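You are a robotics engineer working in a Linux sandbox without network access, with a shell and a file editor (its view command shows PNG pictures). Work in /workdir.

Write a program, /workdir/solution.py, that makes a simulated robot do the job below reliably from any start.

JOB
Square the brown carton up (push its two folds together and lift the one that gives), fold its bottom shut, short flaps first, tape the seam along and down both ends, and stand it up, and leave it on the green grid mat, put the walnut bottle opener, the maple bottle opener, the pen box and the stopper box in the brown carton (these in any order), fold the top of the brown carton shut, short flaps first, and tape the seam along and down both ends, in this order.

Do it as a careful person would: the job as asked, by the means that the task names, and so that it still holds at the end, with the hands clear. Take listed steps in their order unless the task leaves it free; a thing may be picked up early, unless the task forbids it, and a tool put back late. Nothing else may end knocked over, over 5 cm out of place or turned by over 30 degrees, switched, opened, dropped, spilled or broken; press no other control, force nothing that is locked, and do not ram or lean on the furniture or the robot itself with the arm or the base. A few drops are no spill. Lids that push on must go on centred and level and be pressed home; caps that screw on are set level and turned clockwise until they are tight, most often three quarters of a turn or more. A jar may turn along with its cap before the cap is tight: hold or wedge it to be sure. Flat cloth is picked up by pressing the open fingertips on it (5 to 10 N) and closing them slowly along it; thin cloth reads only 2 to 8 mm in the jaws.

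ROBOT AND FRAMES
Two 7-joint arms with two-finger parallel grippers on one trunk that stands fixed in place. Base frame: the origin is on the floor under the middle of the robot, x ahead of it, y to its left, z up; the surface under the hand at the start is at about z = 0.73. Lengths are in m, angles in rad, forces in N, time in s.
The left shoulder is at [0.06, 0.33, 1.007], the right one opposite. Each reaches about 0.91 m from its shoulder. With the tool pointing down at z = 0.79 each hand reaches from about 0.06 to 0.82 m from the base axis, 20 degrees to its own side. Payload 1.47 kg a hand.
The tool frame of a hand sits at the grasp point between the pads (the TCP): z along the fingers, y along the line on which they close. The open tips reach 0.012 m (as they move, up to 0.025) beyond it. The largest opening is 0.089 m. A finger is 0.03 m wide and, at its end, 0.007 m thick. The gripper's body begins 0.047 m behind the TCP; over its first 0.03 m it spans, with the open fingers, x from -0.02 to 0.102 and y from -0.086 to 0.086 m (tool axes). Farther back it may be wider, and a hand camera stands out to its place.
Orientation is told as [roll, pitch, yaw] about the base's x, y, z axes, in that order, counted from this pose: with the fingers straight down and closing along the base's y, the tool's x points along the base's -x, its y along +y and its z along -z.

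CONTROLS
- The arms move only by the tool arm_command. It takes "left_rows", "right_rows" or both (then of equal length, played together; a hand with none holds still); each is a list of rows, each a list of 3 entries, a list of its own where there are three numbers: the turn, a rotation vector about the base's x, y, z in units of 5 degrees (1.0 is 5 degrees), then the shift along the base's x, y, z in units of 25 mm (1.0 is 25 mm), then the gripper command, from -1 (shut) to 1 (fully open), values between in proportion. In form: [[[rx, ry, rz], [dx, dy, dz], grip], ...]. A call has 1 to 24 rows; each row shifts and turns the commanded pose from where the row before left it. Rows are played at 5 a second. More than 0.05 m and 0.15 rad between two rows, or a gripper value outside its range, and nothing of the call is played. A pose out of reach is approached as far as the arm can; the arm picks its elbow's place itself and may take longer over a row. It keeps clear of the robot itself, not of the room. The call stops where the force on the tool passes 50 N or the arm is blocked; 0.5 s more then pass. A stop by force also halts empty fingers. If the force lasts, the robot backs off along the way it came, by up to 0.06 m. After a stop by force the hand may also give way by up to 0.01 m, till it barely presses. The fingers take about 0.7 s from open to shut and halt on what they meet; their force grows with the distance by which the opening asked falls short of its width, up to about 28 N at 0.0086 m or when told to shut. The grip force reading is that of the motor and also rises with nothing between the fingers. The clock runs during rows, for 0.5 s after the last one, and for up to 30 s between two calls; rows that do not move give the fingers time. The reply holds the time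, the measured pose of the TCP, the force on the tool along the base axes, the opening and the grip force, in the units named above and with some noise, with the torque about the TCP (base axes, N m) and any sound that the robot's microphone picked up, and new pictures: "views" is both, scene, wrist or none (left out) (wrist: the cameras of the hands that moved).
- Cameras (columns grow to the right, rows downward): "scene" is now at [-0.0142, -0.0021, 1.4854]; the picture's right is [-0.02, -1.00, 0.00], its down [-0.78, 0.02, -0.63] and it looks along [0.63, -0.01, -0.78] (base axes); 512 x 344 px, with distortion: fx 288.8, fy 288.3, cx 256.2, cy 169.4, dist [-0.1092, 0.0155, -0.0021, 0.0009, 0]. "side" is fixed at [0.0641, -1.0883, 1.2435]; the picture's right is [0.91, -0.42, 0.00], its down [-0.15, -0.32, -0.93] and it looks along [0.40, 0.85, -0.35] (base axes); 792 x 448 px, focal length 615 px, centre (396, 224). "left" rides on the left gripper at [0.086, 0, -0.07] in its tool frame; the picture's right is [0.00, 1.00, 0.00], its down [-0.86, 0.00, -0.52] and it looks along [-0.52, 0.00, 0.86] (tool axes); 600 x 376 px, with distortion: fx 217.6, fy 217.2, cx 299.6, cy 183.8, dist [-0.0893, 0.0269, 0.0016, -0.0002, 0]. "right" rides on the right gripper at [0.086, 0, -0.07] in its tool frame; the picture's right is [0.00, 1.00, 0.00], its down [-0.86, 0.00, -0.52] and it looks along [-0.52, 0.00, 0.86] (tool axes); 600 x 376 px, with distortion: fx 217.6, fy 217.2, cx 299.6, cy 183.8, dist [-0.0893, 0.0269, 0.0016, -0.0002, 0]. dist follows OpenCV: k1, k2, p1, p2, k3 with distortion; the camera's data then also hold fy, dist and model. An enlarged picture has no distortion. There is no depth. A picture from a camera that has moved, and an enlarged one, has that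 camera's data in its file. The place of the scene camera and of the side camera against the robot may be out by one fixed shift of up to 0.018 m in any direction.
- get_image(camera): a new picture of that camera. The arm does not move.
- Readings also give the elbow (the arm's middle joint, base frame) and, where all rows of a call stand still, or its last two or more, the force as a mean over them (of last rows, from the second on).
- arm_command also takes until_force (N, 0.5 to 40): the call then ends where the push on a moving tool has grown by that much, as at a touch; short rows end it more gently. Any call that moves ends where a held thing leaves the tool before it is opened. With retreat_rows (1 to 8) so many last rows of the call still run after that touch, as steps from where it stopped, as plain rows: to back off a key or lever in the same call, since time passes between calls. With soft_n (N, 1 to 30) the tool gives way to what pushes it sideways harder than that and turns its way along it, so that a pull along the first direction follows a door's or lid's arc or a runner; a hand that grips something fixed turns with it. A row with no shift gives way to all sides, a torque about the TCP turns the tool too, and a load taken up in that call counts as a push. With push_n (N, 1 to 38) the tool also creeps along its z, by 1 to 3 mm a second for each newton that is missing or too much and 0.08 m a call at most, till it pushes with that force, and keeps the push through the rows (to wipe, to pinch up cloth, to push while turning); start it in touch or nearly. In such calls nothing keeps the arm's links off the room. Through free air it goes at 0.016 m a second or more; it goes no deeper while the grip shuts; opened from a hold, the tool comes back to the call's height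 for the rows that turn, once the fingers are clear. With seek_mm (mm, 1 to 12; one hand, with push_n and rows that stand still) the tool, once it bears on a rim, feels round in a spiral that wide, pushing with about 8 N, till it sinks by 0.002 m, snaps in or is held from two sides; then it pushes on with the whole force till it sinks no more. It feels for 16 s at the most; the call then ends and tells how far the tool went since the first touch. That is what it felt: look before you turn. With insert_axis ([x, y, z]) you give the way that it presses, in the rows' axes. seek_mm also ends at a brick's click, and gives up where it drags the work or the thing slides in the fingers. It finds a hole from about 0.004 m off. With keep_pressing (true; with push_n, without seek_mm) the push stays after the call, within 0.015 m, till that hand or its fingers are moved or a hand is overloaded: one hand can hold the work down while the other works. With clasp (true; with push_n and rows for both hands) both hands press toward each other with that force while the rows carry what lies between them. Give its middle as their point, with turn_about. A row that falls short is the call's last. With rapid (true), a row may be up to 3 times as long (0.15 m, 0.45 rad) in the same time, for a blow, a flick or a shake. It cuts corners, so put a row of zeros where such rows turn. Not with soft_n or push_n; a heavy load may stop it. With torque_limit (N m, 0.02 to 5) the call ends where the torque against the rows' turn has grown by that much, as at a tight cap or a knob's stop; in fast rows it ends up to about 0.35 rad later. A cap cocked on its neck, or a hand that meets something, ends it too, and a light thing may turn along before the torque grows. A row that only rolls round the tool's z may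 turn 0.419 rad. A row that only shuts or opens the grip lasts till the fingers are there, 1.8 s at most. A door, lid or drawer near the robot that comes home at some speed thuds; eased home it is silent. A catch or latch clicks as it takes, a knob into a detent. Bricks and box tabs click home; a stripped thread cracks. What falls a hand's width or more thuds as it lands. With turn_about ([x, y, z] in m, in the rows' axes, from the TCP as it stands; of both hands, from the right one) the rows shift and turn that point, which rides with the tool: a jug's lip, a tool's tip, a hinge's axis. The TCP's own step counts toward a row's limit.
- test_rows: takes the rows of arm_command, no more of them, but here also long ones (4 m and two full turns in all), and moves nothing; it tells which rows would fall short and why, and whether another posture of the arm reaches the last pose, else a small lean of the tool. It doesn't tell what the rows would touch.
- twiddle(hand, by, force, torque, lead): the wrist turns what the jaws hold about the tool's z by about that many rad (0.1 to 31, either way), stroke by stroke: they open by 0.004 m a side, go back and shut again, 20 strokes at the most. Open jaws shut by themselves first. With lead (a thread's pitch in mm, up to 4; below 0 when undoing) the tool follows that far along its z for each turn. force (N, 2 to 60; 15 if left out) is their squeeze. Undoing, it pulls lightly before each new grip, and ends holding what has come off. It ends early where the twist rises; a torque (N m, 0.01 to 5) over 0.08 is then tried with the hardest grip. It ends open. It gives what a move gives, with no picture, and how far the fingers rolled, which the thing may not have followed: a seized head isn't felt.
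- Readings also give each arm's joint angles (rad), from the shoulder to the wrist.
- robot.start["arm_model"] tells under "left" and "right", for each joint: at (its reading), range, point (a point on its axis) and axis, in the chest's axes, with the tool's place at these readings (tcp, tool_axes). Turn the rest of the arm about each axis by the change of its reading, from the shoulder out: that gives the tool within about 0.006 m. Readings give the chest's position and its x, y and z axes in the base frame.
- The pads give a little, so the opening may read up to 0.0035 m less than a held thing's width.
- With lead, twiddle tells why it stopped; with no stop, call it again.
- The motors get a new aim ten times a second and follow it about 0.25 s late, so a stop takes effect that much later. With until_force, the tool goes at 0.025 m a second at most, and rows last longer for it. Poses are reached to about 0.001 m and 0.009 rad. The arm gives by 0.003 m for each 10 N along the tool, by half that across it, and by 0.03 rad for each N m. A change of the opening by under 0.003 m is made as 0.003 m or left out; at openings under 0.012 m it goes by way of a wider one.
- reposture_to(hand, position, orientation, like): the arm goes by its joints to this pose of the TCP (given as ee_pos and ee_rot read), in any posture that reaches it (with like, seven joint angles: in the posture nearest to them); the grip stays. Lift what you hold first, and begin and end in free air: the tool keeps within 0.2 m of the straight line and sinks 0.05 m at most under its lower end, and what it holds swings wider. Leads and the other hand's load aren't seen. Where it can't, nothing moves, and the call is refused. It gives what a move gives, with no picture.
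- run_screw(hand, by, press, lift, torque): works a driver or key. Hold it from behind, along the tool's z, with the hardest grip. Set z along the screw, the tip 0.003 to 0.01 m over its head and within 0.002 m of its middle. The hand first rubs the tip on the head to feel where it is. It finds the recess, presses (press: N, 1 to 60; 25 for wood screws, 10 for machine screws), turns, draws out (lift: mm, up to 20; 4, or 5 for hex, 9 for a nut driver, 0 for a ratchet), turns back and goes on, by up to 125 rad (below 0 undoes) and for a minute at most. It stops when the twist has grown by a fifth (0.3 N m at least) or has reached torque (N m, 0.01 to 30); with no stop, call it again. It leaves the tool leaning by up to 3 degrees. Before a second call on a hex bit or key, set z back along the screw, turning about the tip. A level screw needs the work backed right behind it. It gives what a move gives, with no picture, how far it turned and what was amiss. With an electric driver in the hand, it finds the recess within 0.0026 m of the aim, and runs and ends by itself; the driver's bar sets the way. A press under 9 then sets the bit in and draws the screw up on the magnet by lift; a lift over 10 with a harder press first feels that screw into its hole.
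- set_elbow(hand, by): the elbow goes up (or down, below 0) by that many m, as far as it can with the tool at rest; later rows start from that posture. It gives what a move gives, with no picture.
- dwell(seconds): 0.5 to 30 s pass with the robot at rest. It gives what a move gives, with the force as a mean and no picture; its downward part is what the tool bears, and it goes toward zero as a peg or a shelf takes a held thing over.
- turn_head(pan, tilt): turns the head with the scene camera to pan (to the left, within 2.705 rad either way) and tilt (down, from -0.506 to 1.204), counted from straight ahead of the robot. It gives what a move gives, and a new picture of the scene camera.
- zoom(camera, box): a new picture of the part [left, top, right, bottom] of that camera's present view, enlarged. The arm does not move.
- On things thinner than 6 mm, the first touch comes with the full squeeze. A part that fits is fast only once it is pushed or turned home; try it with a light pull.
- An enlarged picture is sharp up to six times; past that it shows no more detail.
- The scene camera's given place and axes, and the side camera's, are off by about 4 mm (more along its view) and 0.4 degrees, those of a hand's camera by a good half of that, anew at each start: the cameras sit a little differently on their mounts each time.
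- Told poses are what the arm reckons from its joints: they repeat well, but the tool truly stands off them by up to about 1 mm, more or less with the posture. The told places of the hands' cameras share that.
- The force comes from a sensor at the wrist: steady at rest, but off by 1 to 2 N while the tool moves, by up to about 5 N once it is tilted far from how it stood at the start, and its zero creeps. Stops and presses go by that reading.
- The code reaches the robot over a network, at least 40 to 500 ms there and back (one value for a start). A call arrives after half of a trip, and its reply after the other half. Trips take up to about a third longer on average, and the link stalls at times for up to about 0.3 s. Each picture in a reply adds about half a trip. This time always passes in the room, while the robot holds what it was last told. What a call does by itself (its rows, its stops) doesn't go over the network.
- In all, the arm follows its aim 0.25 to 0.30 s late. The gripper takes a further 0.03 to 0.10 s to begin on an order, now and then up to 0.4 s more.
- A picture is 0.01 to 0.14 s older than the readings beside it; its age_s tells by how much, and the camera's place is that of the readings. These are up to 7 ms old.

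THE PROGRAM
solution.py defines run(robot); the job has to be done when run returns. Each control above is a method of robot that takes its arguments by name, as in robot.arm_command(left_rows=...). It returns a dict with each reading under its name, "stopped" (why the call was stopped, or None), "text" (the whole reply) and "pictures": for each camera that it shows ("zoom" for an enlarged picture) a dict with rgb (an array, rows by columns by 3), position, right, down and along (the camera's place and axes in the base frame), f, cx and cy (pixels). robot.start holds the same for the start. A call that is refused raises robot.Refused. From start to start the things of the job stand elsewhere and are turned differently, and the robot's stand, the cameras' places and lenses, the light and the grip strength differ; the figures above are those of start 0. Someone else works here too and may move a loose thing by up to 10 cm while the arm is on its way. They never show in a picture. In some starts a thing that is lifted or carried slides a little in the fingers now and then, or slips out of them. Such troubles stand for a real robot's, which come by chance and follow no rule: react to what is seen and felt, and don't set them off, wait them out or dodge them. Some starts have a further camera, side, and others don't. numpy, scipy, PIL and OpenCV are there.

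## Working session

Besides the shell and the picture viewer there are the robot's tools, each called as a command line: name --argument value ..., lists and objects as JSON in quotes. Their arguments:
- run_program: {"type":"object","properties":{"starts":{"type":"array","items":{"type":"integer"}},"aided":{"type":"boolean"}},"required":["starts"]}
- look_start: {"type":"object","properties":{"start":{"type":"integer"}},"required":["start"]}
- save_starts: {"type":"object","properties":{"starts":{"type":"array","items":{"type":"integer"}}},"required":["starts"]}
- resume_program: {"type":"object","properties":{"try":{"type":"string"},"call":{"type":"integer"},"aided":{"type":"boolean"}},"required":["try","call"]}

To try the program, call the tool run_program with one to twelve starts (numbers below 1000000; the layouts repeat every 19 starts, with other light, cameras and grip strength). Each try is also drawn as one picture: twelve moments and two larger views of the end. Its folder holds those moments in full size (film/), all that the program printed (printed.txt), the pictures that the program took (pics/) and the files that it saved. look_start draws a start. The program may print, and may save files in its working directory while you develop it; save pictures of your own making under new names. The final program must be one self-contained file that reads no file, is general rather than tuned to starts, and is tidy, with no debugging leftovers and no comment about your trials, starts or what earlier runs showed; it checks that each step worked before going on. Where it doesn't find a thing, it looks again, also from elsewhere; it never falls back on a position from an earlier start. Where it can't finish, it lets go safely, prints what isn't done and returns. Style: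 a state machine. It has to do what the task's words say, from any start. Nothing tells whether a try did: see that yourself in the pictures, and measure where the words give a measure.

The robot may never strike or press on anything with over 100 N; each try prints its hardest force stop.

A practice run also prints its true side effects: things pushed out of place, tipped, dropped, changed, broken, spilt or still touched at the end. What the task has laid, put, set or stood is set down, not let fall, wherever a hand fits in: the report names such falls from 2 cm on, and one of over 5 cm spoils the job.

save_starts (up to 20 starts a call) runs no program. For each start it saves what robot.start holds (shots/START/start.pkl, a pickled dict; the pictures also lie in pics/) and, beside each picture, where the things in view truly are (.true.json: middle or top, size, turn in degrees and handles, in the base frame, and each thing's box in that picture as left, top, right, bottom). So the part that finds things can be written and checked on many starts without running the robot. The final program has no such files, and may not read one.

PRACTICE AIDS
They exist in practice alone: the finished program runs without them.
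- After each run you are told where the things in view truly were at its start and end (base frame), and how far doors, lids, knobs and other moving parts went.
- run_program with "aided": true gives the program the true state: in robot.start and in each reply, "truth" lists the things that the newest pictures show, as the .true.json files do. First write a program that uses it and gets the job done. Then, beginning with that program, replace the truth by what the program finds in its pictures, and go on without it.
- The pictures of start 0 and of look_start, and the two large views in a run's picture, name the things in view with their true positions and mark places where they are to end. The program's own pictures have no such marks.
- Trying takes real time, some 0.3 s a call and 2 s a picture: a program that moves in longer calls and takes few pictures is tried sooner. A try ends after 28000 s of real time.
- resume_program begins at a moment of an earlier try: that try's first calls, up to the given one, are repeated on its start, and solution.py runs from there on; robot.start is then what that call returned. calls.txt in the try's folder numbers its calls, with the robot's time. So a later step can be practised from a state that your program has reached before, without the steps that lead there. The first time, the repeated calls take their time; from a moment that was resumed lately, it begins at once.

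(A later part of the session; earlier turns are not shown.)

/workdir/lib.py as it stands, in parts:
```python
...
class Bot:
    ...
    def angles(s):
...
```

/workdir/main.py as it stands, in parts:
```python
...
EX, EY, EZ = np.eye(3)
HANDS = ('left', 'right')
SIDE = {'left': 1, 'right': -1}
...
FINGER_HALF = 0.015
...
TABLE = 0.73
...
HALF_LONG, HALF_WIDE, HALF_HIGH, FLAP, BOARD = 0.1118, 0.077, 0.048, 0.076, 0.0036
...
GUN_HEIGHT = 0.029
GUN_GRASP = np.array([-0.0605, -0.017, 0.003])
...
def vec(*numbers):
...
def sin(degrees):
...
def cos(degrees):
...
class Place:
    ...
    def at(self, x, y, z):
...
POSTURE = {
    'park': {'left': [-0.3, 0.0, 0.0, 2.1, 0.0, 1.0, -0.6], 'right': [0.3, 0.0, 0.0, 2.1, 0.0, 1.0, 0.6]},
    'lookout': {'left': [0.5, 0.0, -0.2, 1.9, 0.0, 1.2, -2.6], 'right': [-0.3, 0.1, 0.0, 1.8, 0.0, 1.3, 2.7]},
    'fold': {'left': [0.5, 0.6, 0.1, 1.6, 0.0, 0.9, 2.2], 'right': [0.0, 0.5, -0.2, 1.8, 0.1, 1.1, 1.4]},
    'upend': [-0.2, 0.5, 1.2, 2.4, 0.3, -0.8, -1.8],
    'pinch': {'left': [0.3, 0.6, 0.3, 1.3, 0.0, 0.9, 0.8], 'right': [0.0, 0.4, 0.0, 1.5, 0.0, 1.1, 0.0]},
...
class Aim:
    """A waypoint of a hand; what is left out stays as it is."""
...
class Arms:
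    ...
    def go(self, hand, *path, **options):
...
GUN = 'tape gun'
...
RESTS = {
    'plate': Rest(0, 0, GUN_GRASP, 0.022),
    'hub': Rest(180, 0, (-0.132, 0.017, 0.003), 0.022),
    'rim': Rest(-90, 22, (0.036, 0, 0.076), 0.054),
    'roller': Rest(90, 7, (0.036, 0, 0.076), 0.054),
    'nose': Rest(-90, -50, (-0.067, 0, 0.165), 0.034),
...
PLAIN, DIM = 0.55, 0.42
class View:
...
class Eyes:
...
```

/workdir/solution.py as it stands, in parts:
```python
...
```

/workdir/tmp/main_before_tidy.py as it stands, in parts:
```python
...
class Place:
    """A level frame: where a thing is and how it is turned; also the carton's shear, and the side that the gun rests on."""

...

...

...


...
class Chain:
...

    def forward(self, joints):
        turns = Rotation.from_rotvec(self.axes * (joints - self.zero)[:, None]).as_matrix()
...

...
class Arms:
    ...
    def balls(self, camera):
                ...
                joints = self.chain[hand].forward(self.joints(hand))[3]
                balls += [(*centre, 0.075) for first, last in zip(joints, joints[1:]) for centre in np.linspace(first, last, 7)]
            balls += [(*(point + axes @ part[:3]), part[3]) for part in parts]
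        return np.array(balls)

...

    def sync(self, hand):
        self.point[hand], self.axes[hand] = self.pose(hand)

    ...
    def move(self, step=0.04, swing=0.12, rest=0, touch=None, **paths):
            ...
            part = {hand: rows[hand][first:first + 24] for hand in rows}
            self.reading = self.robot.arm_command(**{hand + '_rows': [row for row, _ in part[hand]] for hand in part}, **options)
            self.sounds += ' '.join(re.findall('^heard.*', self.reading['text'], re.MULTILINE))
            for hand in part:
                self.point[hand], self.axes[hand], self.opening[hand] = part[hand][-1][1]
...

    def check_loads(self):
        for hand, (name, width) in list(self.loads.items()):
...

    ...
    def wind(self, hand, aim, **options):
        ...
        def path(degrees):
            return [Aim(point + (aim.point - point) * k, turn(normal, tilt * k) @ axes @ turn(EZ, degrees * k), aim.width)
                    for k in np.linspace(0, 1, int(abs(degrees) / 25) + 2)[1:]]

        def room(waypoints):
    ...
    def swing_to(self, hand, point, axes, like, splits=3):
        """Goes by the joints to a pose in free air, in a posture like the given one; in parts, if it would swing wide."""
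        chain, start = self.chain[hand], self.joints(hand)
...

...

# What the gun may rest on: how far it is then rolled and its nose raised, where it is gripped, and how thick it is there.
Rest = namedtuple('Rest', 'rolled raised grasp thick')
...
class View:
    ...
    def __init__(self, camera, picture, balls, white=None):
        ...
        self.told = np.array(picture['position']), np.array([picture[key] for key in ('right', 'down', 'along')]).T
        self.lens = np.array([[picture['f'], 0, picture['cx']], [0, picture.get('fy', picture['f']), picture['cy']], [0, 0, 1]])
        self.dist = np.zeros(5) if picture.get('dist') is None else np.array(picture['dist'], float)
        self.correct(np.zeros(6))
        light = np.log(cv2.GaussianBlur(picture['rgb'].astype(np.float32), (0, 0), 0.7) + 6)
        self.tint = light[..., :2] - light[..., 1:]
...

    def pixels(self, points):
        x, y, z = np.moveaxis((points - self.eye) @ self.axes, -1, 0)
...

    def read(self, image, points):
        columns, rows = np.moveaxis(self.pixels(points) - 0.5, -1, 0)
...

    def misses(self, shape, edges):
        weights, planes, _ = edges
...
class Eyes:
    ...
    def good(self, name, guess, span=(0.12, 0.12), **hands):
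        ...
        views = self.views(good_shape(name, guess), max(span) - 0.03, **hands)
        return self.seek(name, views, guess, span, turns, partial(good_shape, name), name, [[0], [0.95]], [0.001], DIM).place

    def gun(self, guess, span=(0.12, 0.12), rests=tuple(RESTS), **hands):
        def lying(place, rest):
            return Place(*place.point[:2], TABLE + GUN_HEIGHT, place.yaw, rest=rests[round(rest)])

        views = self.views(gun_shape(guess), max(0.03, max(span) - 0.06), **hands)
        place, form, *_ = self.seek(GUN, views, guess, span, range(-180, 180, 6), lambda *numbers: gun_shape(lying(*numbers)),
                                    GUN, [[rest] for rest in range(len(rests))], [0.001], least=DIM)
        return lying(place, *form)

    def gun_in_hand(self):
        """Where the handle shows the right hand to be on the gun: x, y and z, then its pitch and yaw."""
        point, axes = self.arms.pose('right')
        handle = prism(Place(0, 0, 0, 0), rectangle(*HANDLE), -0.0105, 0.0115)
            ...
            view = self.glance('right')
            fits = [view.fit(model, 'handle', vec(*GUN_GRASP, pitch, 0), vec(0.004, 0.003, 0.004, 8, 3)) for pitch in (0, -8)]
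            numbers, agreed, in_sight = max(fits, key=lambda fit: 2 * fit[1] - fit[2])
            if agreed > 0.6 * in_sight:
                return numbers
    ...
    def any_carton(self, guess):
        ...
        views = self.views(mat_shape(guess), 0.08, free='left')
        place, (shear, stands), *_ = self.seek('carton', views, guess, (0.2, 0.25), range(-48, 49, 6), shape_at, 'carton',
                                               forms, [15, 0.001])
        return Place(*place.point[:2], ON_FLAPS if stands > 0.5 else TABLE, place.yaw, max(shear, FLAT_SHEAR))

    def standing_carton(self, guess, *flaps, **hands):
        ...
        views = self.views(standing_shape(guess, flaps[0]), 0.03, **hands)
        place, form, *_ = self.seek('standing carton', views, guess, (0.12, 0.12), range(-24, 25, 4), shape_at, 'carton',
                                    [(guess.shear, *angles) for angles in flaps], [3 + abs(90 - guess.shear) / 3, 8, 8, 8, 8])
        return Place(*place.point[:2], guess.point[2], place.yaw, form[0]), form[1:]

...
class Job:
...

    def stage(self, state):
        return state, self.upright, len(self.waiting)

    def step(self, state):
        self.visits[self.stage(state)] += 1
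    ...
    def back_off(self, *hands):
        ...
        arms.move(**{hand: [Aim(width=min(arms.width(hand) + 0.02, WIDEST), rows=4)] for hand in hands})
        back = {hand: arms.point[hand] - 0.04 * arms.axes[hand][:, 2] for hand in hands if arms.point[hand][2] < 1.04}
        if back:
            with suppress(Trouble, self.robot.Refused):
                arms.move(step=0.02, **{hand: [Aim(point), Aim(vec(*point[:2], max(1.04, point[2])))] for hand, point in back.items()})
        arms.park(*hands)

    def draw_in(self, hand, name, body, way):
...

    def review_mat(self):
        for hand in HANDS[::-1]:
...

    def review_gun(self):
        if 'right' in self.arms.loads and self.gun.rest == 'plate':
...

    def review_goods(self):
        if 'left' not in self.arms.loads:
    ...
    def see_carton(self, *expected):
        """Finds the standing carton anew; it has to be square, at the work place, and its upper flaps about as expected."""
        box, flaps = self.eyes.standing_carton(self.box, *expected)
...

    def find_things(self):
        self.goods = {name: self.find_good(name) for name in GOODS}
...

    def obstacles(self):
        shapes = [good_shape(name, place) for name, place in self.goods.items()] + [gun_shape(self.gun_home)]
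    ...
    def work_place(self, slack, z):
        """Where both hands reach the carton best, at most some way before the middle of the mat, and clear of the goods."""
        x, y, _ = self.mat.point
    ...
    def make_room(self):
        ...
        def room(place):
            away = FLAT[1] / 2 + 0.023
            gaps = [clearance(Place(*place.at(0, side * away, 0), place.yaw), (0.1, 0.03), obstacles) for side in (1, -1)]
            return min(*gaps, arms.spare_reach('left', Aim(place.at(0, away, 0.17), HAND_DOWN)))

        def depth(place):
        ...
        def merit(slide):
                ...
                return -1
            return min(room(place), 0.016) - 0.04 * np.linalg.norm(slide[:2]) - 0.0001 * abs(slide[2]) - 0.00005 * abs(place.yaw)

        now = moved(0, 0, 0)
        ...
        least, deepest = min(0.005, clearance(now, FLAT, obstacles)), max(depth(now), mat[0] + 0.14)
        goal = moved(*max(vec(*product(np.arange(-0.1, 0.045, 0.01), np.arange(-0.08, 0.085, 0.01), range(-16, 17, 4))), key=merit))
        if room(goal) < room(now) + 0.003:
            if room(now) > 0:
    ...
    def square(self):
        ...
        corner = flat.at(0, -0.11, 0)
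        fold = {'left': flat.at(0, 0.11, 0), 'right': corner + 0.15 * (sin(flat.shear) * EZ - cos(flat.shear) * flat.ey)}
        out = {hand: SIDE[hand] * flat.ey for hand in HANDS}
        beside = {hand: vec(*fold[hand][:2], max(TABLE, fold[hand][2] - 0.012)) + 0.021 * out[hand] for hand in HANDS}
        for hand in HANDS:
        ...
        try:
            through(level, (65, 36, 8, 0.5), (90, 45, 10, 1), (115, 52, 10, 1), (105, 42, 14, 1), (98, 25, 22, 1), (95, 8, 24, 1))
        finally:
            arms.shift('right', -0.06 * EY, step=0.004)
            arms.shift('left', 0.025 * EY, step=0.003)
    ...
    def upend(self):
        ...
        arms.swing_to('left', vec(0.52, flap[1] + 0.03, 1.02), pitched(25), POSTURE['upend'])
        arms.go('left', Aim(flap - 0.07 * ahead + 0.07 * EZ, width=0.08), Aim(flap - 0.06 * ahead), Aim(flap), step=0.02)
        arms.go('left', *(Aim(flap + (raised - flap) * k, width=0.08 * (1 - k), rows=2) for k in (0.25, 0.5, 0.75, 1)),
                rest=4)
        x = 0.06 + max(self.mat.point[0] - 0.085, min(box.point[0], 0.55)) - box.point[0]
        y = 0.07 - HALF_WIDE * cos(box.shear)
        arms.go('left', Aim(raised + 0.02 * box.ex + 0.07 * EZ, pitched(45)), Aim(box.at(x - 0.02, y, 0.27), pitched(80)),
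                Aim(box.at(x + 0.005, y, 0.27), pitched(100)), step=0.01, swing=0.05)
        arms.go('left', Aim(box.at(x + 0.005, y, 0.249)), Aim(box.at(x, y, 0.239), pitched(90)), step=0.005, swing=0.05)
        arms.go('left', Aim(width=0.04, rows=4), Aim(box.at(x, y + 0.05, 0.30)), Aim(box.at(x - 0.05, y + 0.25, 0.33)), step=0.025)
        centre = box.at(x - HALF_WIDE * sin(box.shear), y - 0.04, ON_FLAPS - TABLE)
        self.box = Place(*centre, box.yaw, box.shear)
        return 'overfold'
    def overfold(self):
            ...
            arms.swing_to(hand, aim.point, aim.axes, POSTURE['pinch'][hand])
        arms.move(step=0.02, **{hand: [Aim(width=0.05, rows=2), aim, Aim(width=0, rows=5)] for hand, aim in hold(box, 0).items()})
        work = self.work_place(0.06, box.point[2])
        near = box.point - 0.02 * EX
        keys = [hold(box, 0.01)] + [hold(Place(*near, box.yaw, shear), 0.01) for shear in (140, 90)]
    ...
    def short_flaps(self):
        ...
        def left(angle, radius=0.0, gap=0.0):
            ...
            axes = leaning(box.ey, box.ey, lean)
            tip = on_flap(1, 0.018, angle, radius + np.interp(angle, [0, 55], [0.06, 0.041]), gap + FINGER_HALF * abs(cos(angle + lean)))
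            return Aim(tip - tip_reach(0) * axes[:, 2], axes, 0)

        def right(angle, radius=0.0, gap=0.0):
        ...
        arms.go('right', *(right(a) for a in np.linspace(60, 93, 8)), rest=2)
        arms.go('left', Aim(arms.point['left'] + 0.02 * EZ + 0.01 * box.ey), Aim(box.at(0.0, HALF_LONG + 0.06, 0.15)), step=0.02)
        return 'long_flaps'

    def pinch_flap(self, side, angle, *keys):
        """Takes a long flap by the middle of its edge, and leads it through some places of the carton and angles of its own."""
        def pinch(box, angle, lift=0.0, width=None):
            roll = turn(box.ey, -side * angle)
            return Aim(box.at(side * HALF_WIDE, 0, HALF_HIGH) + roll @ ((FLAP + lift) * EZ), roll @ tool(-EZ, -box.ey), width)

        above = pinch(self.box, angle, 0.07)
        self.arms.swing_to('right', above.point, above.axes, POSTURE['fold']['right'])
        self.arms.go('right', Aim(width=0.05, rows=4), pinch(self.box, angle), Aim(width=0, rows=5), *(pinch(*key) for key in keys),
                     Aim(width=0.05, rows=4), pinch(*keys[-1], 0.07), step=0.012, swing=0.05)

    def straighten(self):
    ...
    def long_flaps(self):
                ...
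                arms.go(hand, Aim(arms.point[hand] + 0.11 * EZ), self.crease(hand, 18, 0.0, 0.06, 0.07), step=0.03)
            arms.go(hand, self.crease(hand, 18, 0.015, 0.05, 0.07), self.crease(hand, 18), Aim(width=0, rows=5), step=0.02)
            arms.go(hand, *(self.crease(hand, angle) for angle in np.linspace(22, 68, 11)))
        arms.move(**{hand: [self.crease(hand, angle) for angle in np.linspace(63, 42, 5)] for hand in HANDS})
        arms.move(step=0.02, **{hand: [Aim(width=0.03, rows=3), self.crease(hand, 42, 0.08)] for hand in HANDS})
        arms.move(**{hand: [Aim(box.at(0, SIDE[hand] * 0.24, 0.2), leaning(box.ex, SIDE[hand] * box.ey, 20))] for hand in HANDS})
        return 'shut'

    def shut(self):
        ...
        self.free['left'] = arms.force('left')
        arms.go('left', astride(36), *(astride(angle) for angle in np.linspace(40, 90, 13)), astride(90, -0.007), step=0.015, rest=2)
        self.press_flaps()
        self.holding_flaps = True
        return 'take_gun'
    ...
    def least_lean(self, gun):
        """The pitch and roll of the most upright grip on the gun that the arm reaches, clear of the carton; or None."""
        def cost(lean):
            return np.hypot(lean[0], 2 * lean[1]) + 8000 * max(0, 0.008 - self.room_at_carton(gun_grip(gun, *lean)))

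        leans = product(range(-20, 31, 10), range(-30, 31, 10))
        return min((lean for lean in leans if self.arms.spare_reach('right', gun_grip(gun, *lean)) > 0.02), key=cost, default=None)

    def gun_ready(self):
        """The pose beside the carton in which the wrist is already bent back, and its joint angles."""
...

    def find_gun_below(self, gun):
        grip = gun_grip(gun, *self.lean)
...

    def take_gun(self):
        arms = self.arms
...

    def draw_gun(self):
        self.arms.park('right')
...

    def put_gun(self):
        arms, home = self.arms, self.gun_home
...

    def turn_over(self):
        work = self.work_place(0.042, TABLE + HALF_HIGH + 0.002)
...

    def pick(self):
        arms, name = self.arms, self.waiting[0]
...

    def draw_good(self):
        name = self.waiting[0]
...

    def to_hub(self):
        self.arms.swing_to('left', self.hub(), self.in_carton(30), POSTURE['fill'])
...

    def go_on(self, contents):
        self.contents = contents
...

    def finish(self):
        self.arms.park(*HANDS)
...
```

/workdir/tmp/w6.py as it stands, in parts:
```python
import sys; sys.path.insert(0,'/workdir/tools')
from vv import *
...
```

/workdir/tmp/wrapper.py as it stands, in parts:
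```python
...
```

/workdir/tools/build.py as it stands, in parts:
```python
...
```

```bash
cd /workdir && tools/py - <<'E'
import sys; sys.path.insert(0,'/workdir/tools'); from ed import *
# ---- a_base
sub(A,'''    """A level frame: where a thing is and how it is turned; also the carton's shear, and the side that the gun rests on."""''',
'''    """A level frame: where a thing is and how it is turned; also the carton's shear, and what the gun rests on."""''')
sub(A,'''                balls += [(*centre, 0.075) for first, last in zip(joints, joints[1:]) for centre in np.linspace(first, last, 7)]
''','''                balls += [(*centre, 0.075) for first, last in zip(joints, joints[1:])
                          for centre in np.linspace(first, last, 7)]
''')
sub(A,'''            self.reading = self.robot.arm_command(**{hand + '_rows': [row for row, _ in part[hand]] for hand in part}, **options)
''','''            self.reading = self.robot.arm_command(
                **{hand + '_rows': [row for row, _ in part[hand]] for hand in part}, **options)
''')
sub(A,'''            return [Aim(point + (aim.point - point) * k, turn(normal, tilt * k) @ axes @ turn(EZ, degrees * k), aim.width)
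''','''            return [Aim(point + (aim.point - point) * k,
                        turn(normal, tilt * k) @ axes @ turn(EZ, degrees * k), aim.width)
''')
sub(A,'''        """Goes by the joints to a pose in free air, in a posture like the given one; in parts, if it would swing wide."""''',
'''        """Goes by the joints to a pose in free air, in a posture like the given one; in parts, if it swings wide."""''')
sub(B,'''# What the gun may rest on: how far it is then rolled and its nose raised, where it is gripped, and how thick it is there.''',
'''# What the gun may rest on: how far it is then rolled and its nose raised, where it is gripped, and its thickness there.''')
# ---- eyes
sub(C,'''        self.lens = np.array([[picture['f'], 0, picture['cx']], [0, picture.get('fy', picture['f']), picture['cy']], [0, 0, 1]])
''','''        self.lens = np.array([[picture['f'], 0, picture['cx']],
                              [0, picture.get('fy', picture['f']), picture['cy']],
                              [0, 0, 1]])
''')
sub(C,'''        return self.seek(name, views, guess, span, turns, partial(good_shape, name), name, [[0], [0.95]], [0.001], DIM).place
''','''        return self.seek(name, views, guess, span, turns, partial(good_shape, name), name,
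                         [[0], [0.95]], [0.001], DIM).place
''')
sub(C,'''    def gun(self, guess, span=(0.12, 0.12), rests=tuple(RESTS), **hands):
        def lying(place, rest):
            return Place(*place.point[:2], TABLE + GUN_HEIGHT, place.yaw, rest=rests[round(rest)])

        views = self.views(gun_shape(guess), max(0.03, max(span) - 0.06), **hands)
        place, form, *_ = self.seek(GUN, views, guess, span, range(-180, 180, 6), lambda *numbers: gun_shape(lying(*numbers)),
                                    GUN, [[rest] for rest in range(len(rests))], [0.001], least=DIM)
''','''    def gun(self, guess, span=(0.12, 0.12), rests=tuple(RESTS), **hands):
        """The tape gun on the table, and what it rests on."""
        def lying(place, rest):
            return Place(*place.point[:2], TABLE + GUN_HEIGHT, place.yaw, rest=rests[round(rest)])

        def shape_at(place, rest):
            return gun_shape(lying(place, rest))

        views = self.views(gun_shape(guess), max(0.03, max(span) - 0.06), **hands)
        place, form, *_ = self.seek(GUN, views, guess, span, range(-180, 180, 6), shape_at, GUN,
                                    [[rest] for rest in range(len(rests))], [0.001], DIM)
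''')
sub(C,'''            fits = [view.fit(model, 'handle', vec(*GUN_GRASP, pitch, 0), vec(0.004, 0.003, 0.004, 8, 3)) for pitch in (0, -8)]
''','''            fits = [view.fit(model, 'handle', vec(*GUN_GRASP, pitch, 0), vec(0.004, 0.003, 0.004, 8, 3))
                    for pitch in (0, -8)]
''')
sub(C,'''        place, (shear, stands), *_ = self.seek('carton', views, guess, (0.2, 0.25), range(-48, 49, 6), shape_at, 'carton',
                                               forms, [15, 0.001])
''','''        place, (shear, stands), *_ = self.seek('carton', views, guess, (0.2, 0.25), range(-48, 49, 6), shape_at,
                                               'carton', forms, [15, 0.001])
''')
sub(C,'''        place, form, *_ = self.seek('standing carton', views, guess, (0.12, 0.12), range(-24, 25, 4), shape_at, 'carton',
                                    [(guess.shear, *angles) for angles in flaps], [3 + abs(90 - guess.shear) / 3, 8, 8, 8, 8])
''','''        forms, spread = [(guess.shear, *angles) for angles in flaps], [3 + abs(90 - guess.shear) / 3, 8, 8, 8, 8]
        place, form, *_ = self.seek('standing carton', views, guess, (0.12, 0.12), range(-24, 25, 4), shape_at,
                                    'carton', forms, spread)
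''')
# ---- job
sub(D,'''        back = {hand: arms.point[hand] - 0.04 * arms.axes[hand][:, 2] for hand in hands if arms.point[hand][2] < 1.04}
        if back:
            with suppress(Trouble, self.robot.Refused):
                arms.move(step=0.02, **{hand: [Aim(point), Aim(vec(*point[:2], max(1.04, point[2])))] for hand, point in back.items()})
''','''        back = {hand: arms.point[hand] - 0.04 * arms.axes[hand][:, 2] for hand in hands if arms.point[hand][2] < 1.04}
        if back:
            with suppress(Trouble, self.robot.Refused):
                arms.move(step=0.02, **{hand: [Aim(point), Aim(vec(*point[:2], max(1.04, point[2])))]
                                        for hand, point in back.items()})
''')
sub(D,'''        """Finds the standing carton anew; it has to be square, at the work place, and its upper flaps about as expected."""''',
'''        """Finds the standing carton anew; it has to be square, at the work place, and folded about as expected."""''')
sub(D,'''        """Where both hands reach the carton best, at most some way before the middle of the mat, and clear of the goods."""''',
'''        """Where both hands reach the carton best, at most some way before the mat's middle, and clear of the goods."""''')
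sub(D,'''            gaps = [clearance(Place(*place.at(0, side * away, 0), place.yaw), (0.1, 0.03), obstacles) for side in (1, -1)]
''','''            gaps = [clearance(Place(*place.at(0, side * away, 0), place.yaw), (0.1, 0.03), obstacles)
                    for side in (1, -1)]
''')
sub(D,'''            return min(room(place), 0.016) - 0.04 * np.linalg.norm(slide[:2]) - 0.0001 * abs(slide[2]) - 0.00005 * abs(place.yaw)
''','''            return (min(room(place), 0.016) - 0.04 * np.linalg.norm(slide[:2])
                    - 0.0001 * abs(slide[2]) - 0.00005 * abs(place.yaw))
''')
sub(D,'''        goal = moved(*max(vec(*product(np.arange(-0.1, 0.045, 0.01), np.arange(-0.08, 0.085, 0.01), range(-16, 17, 4))), key=merit))
''','''        slides = vec(*product(np.arange(-0.1, 0.045, 0.01), np.arange(-0.08, 0.085, 0.01), range(-16, 17, 4)))
        goal = moved(*max(slides, key=merit))
''')
sub(D,'''        fold = {'left': flat.at(0, 0.11, 0), 'right': corner + 0.15 * (sin(flat.shear) * EZ - cos(flat.shear) * flat.ey)}
''','''        fold = {'left': flat.at(0, 0.11, 0),
                'right': corner + 0.15 * (sin(flat.shear) * EZ - cos(flat.shear) * flat.ey)}
''')
sub(D,'''            through(level, (65, 36, 8, 0.5), (90, 45, 10, 1), (115, 52, 10, 1), (105, 42, 14, 1), (98, 25, 22, 1), (95, 8, 24, 1))
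''','''            through(level, (65, 36, 8, 0.5), (90, 45, 10, 1), (115, 52, 10, 1),
                    (105, 42, 14, 1), (98, 25, 22, 1), (95, 8, 24, 1))
''')
sub(D,'''        arms.go('left', *(Aim(flap + (raised - flap) * k, width=0.08 * (1 - k), rows=2) for k in (0.25, 0.5, 0.75, 1)),
                rest=4)
''','''        arms.go('left', *(Aim(flap + (raised - flap) * k, width=0.08 * (1 - k), rows=2) for k in (0.25, 0.5, 0.75, 1)),
                rest=4)
''')
sub(D,'''        arms.go('left', Aim(flap - 0.07 * ahead + 0.07 * EZ, width=0.08), Aim(flap - 0.06 * ahead), Aim(flap), step=0.02)
''','''        arms.go('left', Aim(flap - 0.07 * ahead + 0.07 * EZ, width=0.08), Aim(flap - 0.06 * ahead), Aim(flap),
                step=0.02)
''')
sub(D,'''        arms.go('left', Aim(raised + 0.02 * box.ex + 0.07 * EZ, pitched(45)), Aim(box.at(x - 0.02, y, 0.27), pitched(80)),
                Aim(box.at(x + 0.005, y, 0.27), pitched(100)), step=0.01, swing=0.05)
''','''        arms.go('left', Aim(raised + 0.02 * box.ex + 0.07 * EZ, pitched(45)),
                Aim(box.at(x - 0.02, y, 0.27), pitched(80)), Aim(box.at(x + 0.005, y, 0.27), pitched(100)),
                step=0.01, swing=0.05)
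''')
sub(D,'''        arms.go('left', Aim(width=0.04, rows=4), Aim(box.at(x, y + 0.05, 0.30)), Aim(box.at(x - 0.05, y + 0.25, 0.33)), step=0.025)
''','''        arms.go('left', Aim(width=0.04, rows=4), Aim(box.at(x, y + 0.05, 0.30)), Aim(box.at(x - 0.05, y + 0.25, 0.33)),
                step=0.025)
''')
sub(D,'''        arms.move(step=0.02, **{hand: [Aim(width=0.05, rows=2), aim, Aim(width=0, rows=5)] for hand, aim in hold(box, 0).items()})
''','''        arms.move(step=0.02, **{hand: [Aim(width=0.05, rows=2), aim, Aim(width=0, rows=5)]
                                for hand, aim in hold(box, 0).items()})
''')
sub(D,'''            tip = on_flap(1, 0.018, angle, radius + np.interp(angle, [0, 55], [0.06, 0.041]), gap + FINGER_HALF * abs(cos(angle + lean)))
''','''            tip = on_flap(1, 0.018, angle, radius + np.interp(angle, [0, 55], [0.06, 0.041]),
                          gap + FINGER_HALF * abs(cos(angle + lean)))
''')
sub(D,'''        arms.go('left', Aim(arms.point['left'] + 0.02 * EZ + 0.01 * box.ey), Aim(box.at(0.0, HALF_LONG + 0.06, 0.15)), step=0.02)
''','''        arms.go('left', Aim(arms.point['left'] + 0.02 * EZ + 0.01 * box.ey), Aim(box.at(0.0, HALF_LONG + 0.06, 0.15)),
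                step=0.02)
''')
sub(D,'''        """Takes a long flap by the middle of its edge, and leads it through some places of the carton and angles of its own."""
        def pinch(box, angle, lift=0.0, width=None):
            roll = turn(box.ey, -side * angle)
            return Aim(box.at(side * HALF_WIDE, 0, HALF_HIGH) + roll @ ((FLAP + lift) * EZ), roll @ tool(-EZ, -box.ey), width)

        above = pinch(self.box, angle, 0.07)
        self.arms.swing_to('right', above.point, above.axes, POSTURE['fold']['right'])
        self.arms.go('right', Aim(width=0.05, rows=4), pinch(self.box, angle), Aim(width=0, rows=5), *(pinch(*key) for key in keys),
                     Aim(width=0.05, rows=4), pinch(*keys[-1], 0.07), step=0.012, swing=0.05)
''','''        """Pinches a long flap at its edge, and leads it through some places of the carton and angles of its own."""
        def pinch(box, angle, lift=0.0):
            roll = turn(box.ey, -side * angle)
            return Aim(box.at(side * HALF_WIDE, 0, HALF_HIGH) + roll @ ((FLAP + lift) * EZ), roll @ tool(-EZ, -box.ey))

        above = pinch(self.box, angle, 0.07)
        self.arms.swing_to('right', above.point, above.axes, POSTURE['fold']['right'])
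        self.arms.go('right', Aim(width=0.05, rows=4), pinch(self.box, angle), Aim(width=0, rows=5),
                     *(pinch(*key) for key in keys), Aim(width=0.05, rows=4), pinch(*keys[-1], 0.07),
                     step=0.012, swing=0.05)
''')
sub(D,'''            arms.go(hand, self.crease(hand, 18, 0.015, 0.05, 0.07), self.crease(hand, 18), Aim(width=0, rows=5), step=0.02)
''','''            arms.go(hand, self.crease(hand, 18, 0.015, 0.05, 0.07), self.crease(hand, 18), Aim(width=0, rows=5),
                    step=0.02)
''')
sub(D,'''        arms.move(**{hand: [Aim(box.at(0, SIDE[hand] * 0.24, 0.2), leaning(box.ex, SIDE[hand] * box.ey, 20))] for hand in HANDS})
''','''        arms.move(**{hand: [Aim(box.at(0, SIDE[hand] * 0.24, 0.2), leaning(box.ex, SIDE[hand] * box.ey, 20))]
                     for hand in HANDS})
''')
sub(D,'''        arms.go('left', astride(36), *(astride(angle) for angle in np.linspace(40, 90, 13)), astride(90, -0.007), step=0.015, rest=2)
''','''        arms.go('left', astride(36), *(astride(angle) for angle in np.linspace(40, 90, 13)), astride(90, -0.007),
                step=0.015, rest=2)
''')
sub(D,'''        """The pitch and roll of the most upright grip on the gun that the arm reaches, clear of the carton; or None."""
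        def cost(lean):
            return np.hypot(lean[0], 2 * lean[1]) + 8000 * max(0, 0.008 - self.room_at_carton(gun_grip(gun, *lean)))

        leans = product(range(-20, 31, 10), range(-30, 31, 10))
        return min((lean for lean in leans if self.arms.spare_reach('right', gun_grip(gun, *lean)) > 0.02), key=cost, default=None)
''','''        """The pitch and roll of the most upright grip on the gun that the arm reaches, clear of the carton; or None."""
        def cost(lean):
            return np.hypot(lean[0], 2 * lean[1]) + 8000 * max(0, 0.008 - self.room_at_carton(gun_grip(gun, *lean)))

        leans = [lean for lean in product(range(-20, 31, 10), range(-30, 31, 10))
                 if self.arms.spare_reach('right', gun_grip(gun, *lean)) > 0.02]
        return min(leans, key=cost, default=None)
''')
E
python3 tools/build.py; for f in src/*.py; do awk -v f=$f 'length>120{print f":"NR": "$0}' $f; done
```

```text
src/d_job.py:593:         """The gun's weight twists it in the fingers most while it is level, so it is tipped on the table and carried so."""
src/d_job.py:622:                 self.roller(edge + 0.005, 0.018, -10), self.roller(edge + 0.03, 0.018, 10), step=0.005, swing=0.1, rest=3)
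src/d_job.py:641:             arms.go('right', *(self.roller(along, self.ride - 0.002 * sin(tilt) ** 2, tilt) for along, tilt in leg), step=0.009, rest=2)
src/d_job.py:651:         arms.go('left', Aim(box.at(0, 0.2, 0.31), axes), Aim(box.at(0, 0.07, 0.21)), Aim(tips + 0.05 * EZ), Aim(tips + 0.004 * EZ), rest=3)
src/d_job.py:665:             arms.go('right', self.roller(wall + max(0.0015, 0.0273 * sin(66 - tilt) - 0.012), sag - TAIL, tilt), swing=0.06, rest=2)
src/d_job.py:671:         """Takes the gun off the carton, then the left hand unless it holds the flaps, and the gun back the way it came."""
src/d_job.py:682:         arms.go('right', self.roller(along, max(over, 0.03), tilt), *(self.roller(*key) for key in way_back), self.gun_ready()[0])
src/d_job.py:691:         arms.go('right', *(self.gun_grasp(home, 0.006, share * tip) for share in (1, 0.75, 0.5, 0.25, 0)), step=0.008, swing=0.08, rest=2)
src/d_job.py:709:             arms.swing_to(hand, box.at(0, SIDE[hand] * 0.19, 0.15), leaning(out, out - 0.5 * box.ex, 28), POSTURE['fold'][hand])
src/d_job.py:757:         arms.move(**{hand: [Aim(aim.point + 0.02 * EZ), Aim(aim.point + 0.22 * EZ)] for hand, aim in self.clasp(goal, roll, 0.04).items()})
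src/d_job.py:787:                       [0.102, 0.025, -0.07], [0.102, -0.025, -0.07], [-0.0625, 0, -0.115], [0, 0.052, -0.12], [0, -0.052, -0.12])
src/d_job.py:809:         direct = choice is not None and (place is self.spot or self.room_at_carton(self.grip_on(name, place, *choice)) > 0)
src/d_job.py:859:         """Lays a good where the first one lay, within easy reach. One that is on edge is tilted, so that it lies down."""
src/d_job.py:925:         """Lays the good in its berth: the stopper box on the floor at one end, the others on each other at the other."""
src/d_job.py:947:         axes = min((self.in_carton(pitch, roll, yaw) for roll in range(-20, 21)), key=lambda axes: abs(x - 0.09 * axes[:, 2] @ box.ex))
```

```bash
cd /workdir && tools/py - <<'E'
import sys; sys.path.insert(0,'/workdir/tools'); from ed import *
sub(D,'''        """The gun's weight twists it in the fingers most while it is level, so it is tipped on the table and carried so."""''',
'''        """Tips the gun on the table and carries it so, since its weight twists it in the fingers most when level."""''')
sub(D,'''                self.roller(edge + 0.005, 0.018, -10), self.roller(edge + 0.03, 0.018, 10), step=0.005, swing=0.1, rest=3)
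''','''                self.roller(edge + 0.005, 0.018, -10), self.roller(edge + 0.03, 0.018, 10),
                step=0.005, swing=0.1, rest=3)
''')
sub(D,'''            arms.go('right', *(self.roller(along, self.ride - 0.002 * sin(tilt) ** 2, tilt) for along, tilt in leg), step=0.009, rest=2)
''','''            arms.go('right', *(self.roller(along, self.ride - 0.002 * sin(tilt) ** 2, tilt) for along, tilt in leg),
                    step=0.009, rest=2)
''')
sub(D,'''        arms.go('left', Aim(box.at(0, 0.2, 0.31), axes), Aim(box.at(0, 0.07, 0.21)), Aim(tips + 0.05 * EZ), Aim(tips + 0.004 * EZ), rest=3)
''','''        arms.go('left', Aim(box.at(0, 0.2, 0.31), axes), Aim(box.at(0, 0.07, 0.21)), Aim(tips + 0.05 * EZ),
                Aim(tips + 0.004 * EZ), rest=3)
''')
sub(D,'''            arms.go('right', self.roller(wall + max(0.0015, 0.0273 * sin(66 - tilt) - 0.012), sag - TAIL, tilt), swing=0.06, rest=2)
''','''            off_wall = max(0.0015, 0.0273 * sin(66 - tilt) - 0.012)
            arms.go('right', self.roller(wall + off_wall, sag - TAIL, tilt), swing=0.06, rest=2)
''')
sub(D,'''        """Takes the gun off the carton, then the left hand unless it holds the flaps, and the gun back the way it came."""''',
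'''        """Takes the gun off the carton, then the left hand unless it holds the flaps, and draws the gun back."""''')
sub(D,'''        arms.go('right', self.roller(along, max(over, 0.03), tilt), *(self.roller(*key) for key in way_back), self.gun_ready()[0])
''','''        arms.go('right', self.roller(along, max(over, 0.03), tilt), *(self.roller(*key) for key in way_back),
                self.gun_ready()[0])
''')
sub(D,'''        arms.go('right', *(self.gun_grasp(home, 0.006, share * tip) for share in (1, 0.75, 0.5, 0.25, 0)), step=0.008, swing=0.08, rest=2)
''','''        arms.go('right', *(self.gun_grasp(home, 0.006, share * tip) for share in (1, 0.75, 0.5, 0.25, 0)),
                step=0.008, swing=0.08, rest=2)
''')
sub(D,'''            arms.swing_to(hand, box.at(0, SIDE[hand] * 0.19, 0.15), leaning(out, out - 0.5 * box.ex, 28), POSTURE['fold'][hand])
''','''            arms.swing_to(hand, box.at(0, SIDE[hand] * 0.19, 0.15), leaning(out, out - 0.5 * box.ex, 28),
                          POSTURE['fold'][hand])
''')
sub(D,'''        arms.move(**{hand: [Aim(aim.point + 0.02 * EZ), Aim(aim.point + 0.22 * EZ)] for hand, aim in self.clasp(goal, roll, 0.04).items()})
''','''        arms.move(**{hand: [Aim(aim.point + 0.02 * EZ), Aim(aim.point + 0.22 * EZ)]
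                     for hand, aim in self.clasp(goal, roll, 0.04).items()})
''')
sub(D,'''                      [0.102, 0.025, -0.07], [0.102, -0.025, -0.07], [-0.0625, 0, -0.115], [0, 0.052, -0.12], [0, -0.052, -0.12])
''','''                      [0.102, 0.025, -0.07], [0.102, -0.025, -0.07],
                      [-0.0625, 0, -0.115], [0, 0.052, -0.12], [0, -0.052, -0.12])
''')
sub(D,'''        direct = choice is not None and (place is self.spot or self.room_at_carton(self.grip_on(name, place, *choice)) > 0)
''','''        direct = choice and (place is self.spot or self.room_at_carton(self.grip_on(name, place, *choice)) > 0)
''')
sub(D,'''        """Lays a good where the first one lay, within easy reach. One that is on edge is tilted, so that it lies down."""''',
'''        """Lays a good where the first one lay, within easy reach. One that is on edge is tilted, to lie down."""''')
sub(D,'''        """Lays the good in its berth: the stopper box on the floor at one end, the others on each other at the other."""''',
'''        """Lays the good in its berth: the stopper box on the floor at one end, the others in a pile at the other."""''')
sub(D,'''        axes = min((self.in_carton(pitch, roll, yaw) for roll in range(-20, 21)), key=lambda axes: abs(x - 0.09 * axes[:, 2] @ box.ex))
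''','''        axes = min((self.in_carton(pitch, roll, yaw) for roll in range(-20, 21)),
                   key=lambda axes: abs(x - 0.09 * axes[:, 2] @ box.ex))
''')
# docstrings
def doc(f,head,text):
    ind=' '*(len(head)-len(head.lstrip())+4)
    sub(f,head+'\n',head+'\n'+ind+'"""'+text+'"""\n')
doc(D,'    def stage(self, state):','What the visits of a state are counted by.')
doc(D,'    def step(self, state):','Runs one state and names the next.')
doc(D,'    def review_mat(self):','Takes the hands back over the table, to look for the mat afresh.')
doc(D,'    def review_gun(self):','Puts the gun back if it is still held; otherwise sees where it lies.')
doc(D,'    def review_goods(self):','Lays a good that is still held back on the table; otherwise sees to the carton.')
doc(D,'    def find_things(self):','Finds the goods and the gun.')
doc(D,'    def obstacles(self):','The outlines of the loose things on the table.')
doc(D,'    def find_gun_below(self, gun):','A close look at the gun from the right hand.')
doc(D,'    def take_gun(self):','Grips the gun. If it does not lie in its place as it should, it is put there first.')
doc(D,'    def draw_gun(self):','Drags a gun that is out of reach nearer.')
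doc(D,'    def put_gun(self):','Lays the gun in its place and checks that it lies there.')
doc(D,'    def turn_over(self):','Rolls the carton over in the air and stands it on its taped bottom, on the mat.')
doc(D,'    def pick(self):','Picks the present good up. If that grip would not fit into the carton, the good is first laid down anew.')
doc(D,'    def draw_good(self):','Drags a good that is out of reach nearer.')
doc(D,'    def to_hub(self):','Takes the left hand beside the open carton, and sees where that stands.')
doc(D,'    def go_on(self, contents):',"Notes how the carton's inside looks now, and goes on to the next good or to the flaps.")
doc(D,'    def finish(self):','Takes the hands clear.')
doc(A,'    def forward(self, joints):',"The TCP, the tool's axes, the Jacobian and the joints' places at some joint angles.")
doc(A,'    def sync(self, hand):',"Takes a hand's measured pose as its commanded one.")
doc(A,'    def check_loads(self):','Notices a held thing that has slipped out.')
doc(C,'    def pixels(self, points):','Where some points are in the picture.')
doc(C,'    def read(self, image, points):','The values of a map of the picture at some points.')
doc(C,'    def misses(self, shape, edges):',"How far a shape's outline is off the edges that were seen.")
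E
python3 tools/build.py; for f in src/*.py; do awk -v f=$f 'length>120{print f":"NR": "$0}' $f; done
tools/py - <<'E'
import ast,difflib
def norm(f):
    t=ast.parse(open(f).read())
    for n in ast.walk(t):
        if isinstance(n,(ast.FunctionDef,ast.ClassDef,ast.Module)) and ast.get_docstring(n): n.body=n.body[1:]
    return ast.unparse(t).splitlines()
for l in difflib.unified_diff(norm('tmp/main_before_tidy.py'),norm('main.py'),n=0,lineterm=''): print(l[:230])
E
grep -n "\.room(\|def room" src/*.py; python3 tools/dry.py | tail -25
```

```text
--- 
+++ 
@@ -662,0 +663,3 @@
+
+        def shape_at(place, rest):
+            return gun_shape(lying(place, rest))
@@ -664 +667 @@
-        place, form, *_ = self.seek(GUN, views, guess, span, range(-180, 180, 6), lambda *numbers: gun_shape(lying(*numbers)), GUN, [[rest] for rest in range(len(rests))], [0.001], least=DIM)
+        place, form, *_ = self.seek(GUN, views, guess, span, range(-180, 180, 6), shape_at, GUN, [[rest] for rest in range(len(rests))], [0.001], DIM)
@@ -722 +725,2 @@
-        place, form, *_ = self.seek('standing carton', views, guess, (0.12, 0.12), range(-24, 25, 4), shape_at, 'carton', [(guess.shear, *angles) for angles in flaps], [3 + abs(90 - guess.shear) / 3, 8, 8, 8, 8])
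+        forms, spread = ([(guess.shear, *angles) for angles in flaps], [3 + abs(90 - guess.shear) / 3, 8, 8, 8, 8])
+        place, form, *_ = self.seek('standing carton', views, guess, (0.12, 0.12), range(-24, 25, 4), shape_at, 'carton', forms, spread)
@@ -903 +907,2 @@
-        goal = moved(*max(vec(*product(np.arange(-0.1, 0.045, 0.01), np.arange(-0.08, 0.085, 0.01), range(-16, 17, 4))), key=merit))
+        slides = vec(*product(np.arange(-0.1, 0.045, 0.01), np.arange(-0.08, 0.085, 0.01), range(-16, 17, 4)))
+        goal = moved(*max(slides, key=merit))
@@ -1049 +1054 @@
-        def pinch(box, angle, lift=0.0, width=None):
+        def pinch(box, angle, lift=0.0):
@@ -1051 +1056 @@
-            return Aim(box.at(side * HALF_WIDE, 0, HALF_HIGH) + roll @ ((FLAP + lift) * EZ), roll @ tool(-EZ, -box.ey), width)
+            return Aim(box.at(side * HALF_WIDE, 0, HALF_HIGH) + roll @ ((FLAP + lift) * EZ), roll @ tool(-EZ, -box.ey))
@@ -1118,2 +1123,2 @@
-        leans = product(range(-20, 31, 10), range(-30, 31, 10))
-        return min((lean for lean in leans if self.arms.spare_reach('right', gun_grip(gun, *lean)) > 0.02), key=cost, default=None)
+        leans = [lean for lean in product(range(-20, 31, 10), range(-30, 31, 10)) if self.arms.spare_reach('right', gun_grip(gun, *lean)) > 0.02]
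+        return min(leans, key=cost, default=None)
@@ -1279 +1284,2 @@
-            arms.go('right', self.roller(wall + max(0.0015, 0.0273 * sin(66 - tilt) - 0.012), sag - TAIL, tilt), swing=0.06, rest=2)
+            off_wall = max(0.0015, 0.0273 * sin(66 - tilt) - 0.012)
+            arms.go('right', self.roller(wall + off_wall, sag - TAIL, tilt), swing=0.06, rest=2)
@@ -1408 +1414 @@
-        direct = choice is not None and (place is self.spot or self.room_at_carton(self.grip_on(name, place, *choice)) > 0)
+        direct = choice and (place is self.spot or self.room_at_carton(self.grip_on(name, place, *choice)) > 0)
src/a_base.py:145:    def room(self, joints):
src/a_base.py:347:        def room(waypoints):
src/d_job.py:208:        def room(place):
src/d_job.py:803:    def room_at_carton(self, aim):
0 [ 0.55 -0.15] 44 [] 
1 [ 0.55 -0.15] 44 [] 
2 [ 0.596 -0.192] 47 ['drag', 'fetch sto'] square:1157 lreach -0.003; square:1160 lreach 0.007; square:1196 lreach -0.003; square:1201 lreach 0.003; upend:1233 lreach 0.003; upend:1236 lreach 0.005; last_end:1567 lreach 0.006; leave_seam:1597 lreach 0.007; picksto:1751 lreach 0.005; picksto:1752 lreach 0.005; picksto:1756 lreach 0.005; stowsto:1821 lreach 0.006; stowsto:1777 lreach 0.006; stowsto:1778 lreach 0.006; stowsto:1783 lreach 0.007; stowsto:1826 lreach 0.006
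3 [ 0.55 -0.15] 47 ['drag'] 
4 [ 0.55 -0.1 ] 46 [] 
5 [ 0.55 -0.15] 44 [] 
6 [ 0.55 -0.15] 47 ['fetch sto'] 
7 [ 0.596 -0.15 ] 45 ['drag'] 
8 [ 0.55 -0.15] 45 [] 
9 [ 0.55  -0.179] 45 ['drag'] 
10 [ 0.528 -0.1  ] 48 ['drag'] 
11 [ 0.55 -0.1 ] 47 [] picksto:1742 lreach 0.005
12 [ 0.55 -0.17] 48 ['fetch sto'] 
13 [ 0.55 -0.15] 46 ['fetch sto'] 
14 [ 0.55 -0.15] 45 ['drag'] 
15 [ 0.55 -0.15] 46 ['fetch sto'] 
16 [ 0.55 -0.15] 48 ['drag', 'fetch sto'] pickpen:1742 lreach 0.006
17 [ 0.55  -0.165] 44 [] 
18 [ 0.596 -0.15 ] 46 ['fetch pen'] 
```

```bash
cd /workdir && grep -n "\.room(" tools/*.py dev.py | cut -c1-200; tools/py - <<'E'
import ast,re
s=open('/workdir/main.py').read(); t=ast.parse(s)
attrs=[n.attr for n in ast.walk(t) if isinstance(n,ast.Attribute) and isinstance(n.ctx,ast.Load)]
strs=[n.value for n in ast.walk(t) if isinstance(n,ast.Constant) and isinstance(n.value,str)]
for c in t.body:
    if isinstance(c,ast.ClassDef):
        for f in c.body:
            if isinstance(f,ast.FunctionDef) and f.name not in attrs and f.name not in strs and not f.name.startswith('__'): print('unused',c.name,f.name)
stored={n.attr for n in ast.walk(t) if isinstance(n,ast.Attribute) and isinstance(n.ctx,ast.Store)}
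print('stored only',stored-set(attrs))
E
```

```text
tools/plan.py:24:        if i%show==0 or i==len(aims)-1: print(' ',a.point,q,'room %.2f'%CH[h].room(q),'e',elbow(h,q)[3],'w',elbow(h,q)[5])
tools/plan.py:56:            if x is None or c.room(x)<0.01: break
unused Chain room
stored only {'shares'}
```

```bash
cd /workdir && tools/py - <<'E'
import sys; sys.path.insert(0,'/workdir/tools'); from ed import *
sub(A,'''    def room(self, joints):
        return np.minimum(joints - self.low, self.high - joints).min()

''','')
E
python3 tools/build.py; cp tmp/wrapper.py solution.py
```

```text
(no output)
```

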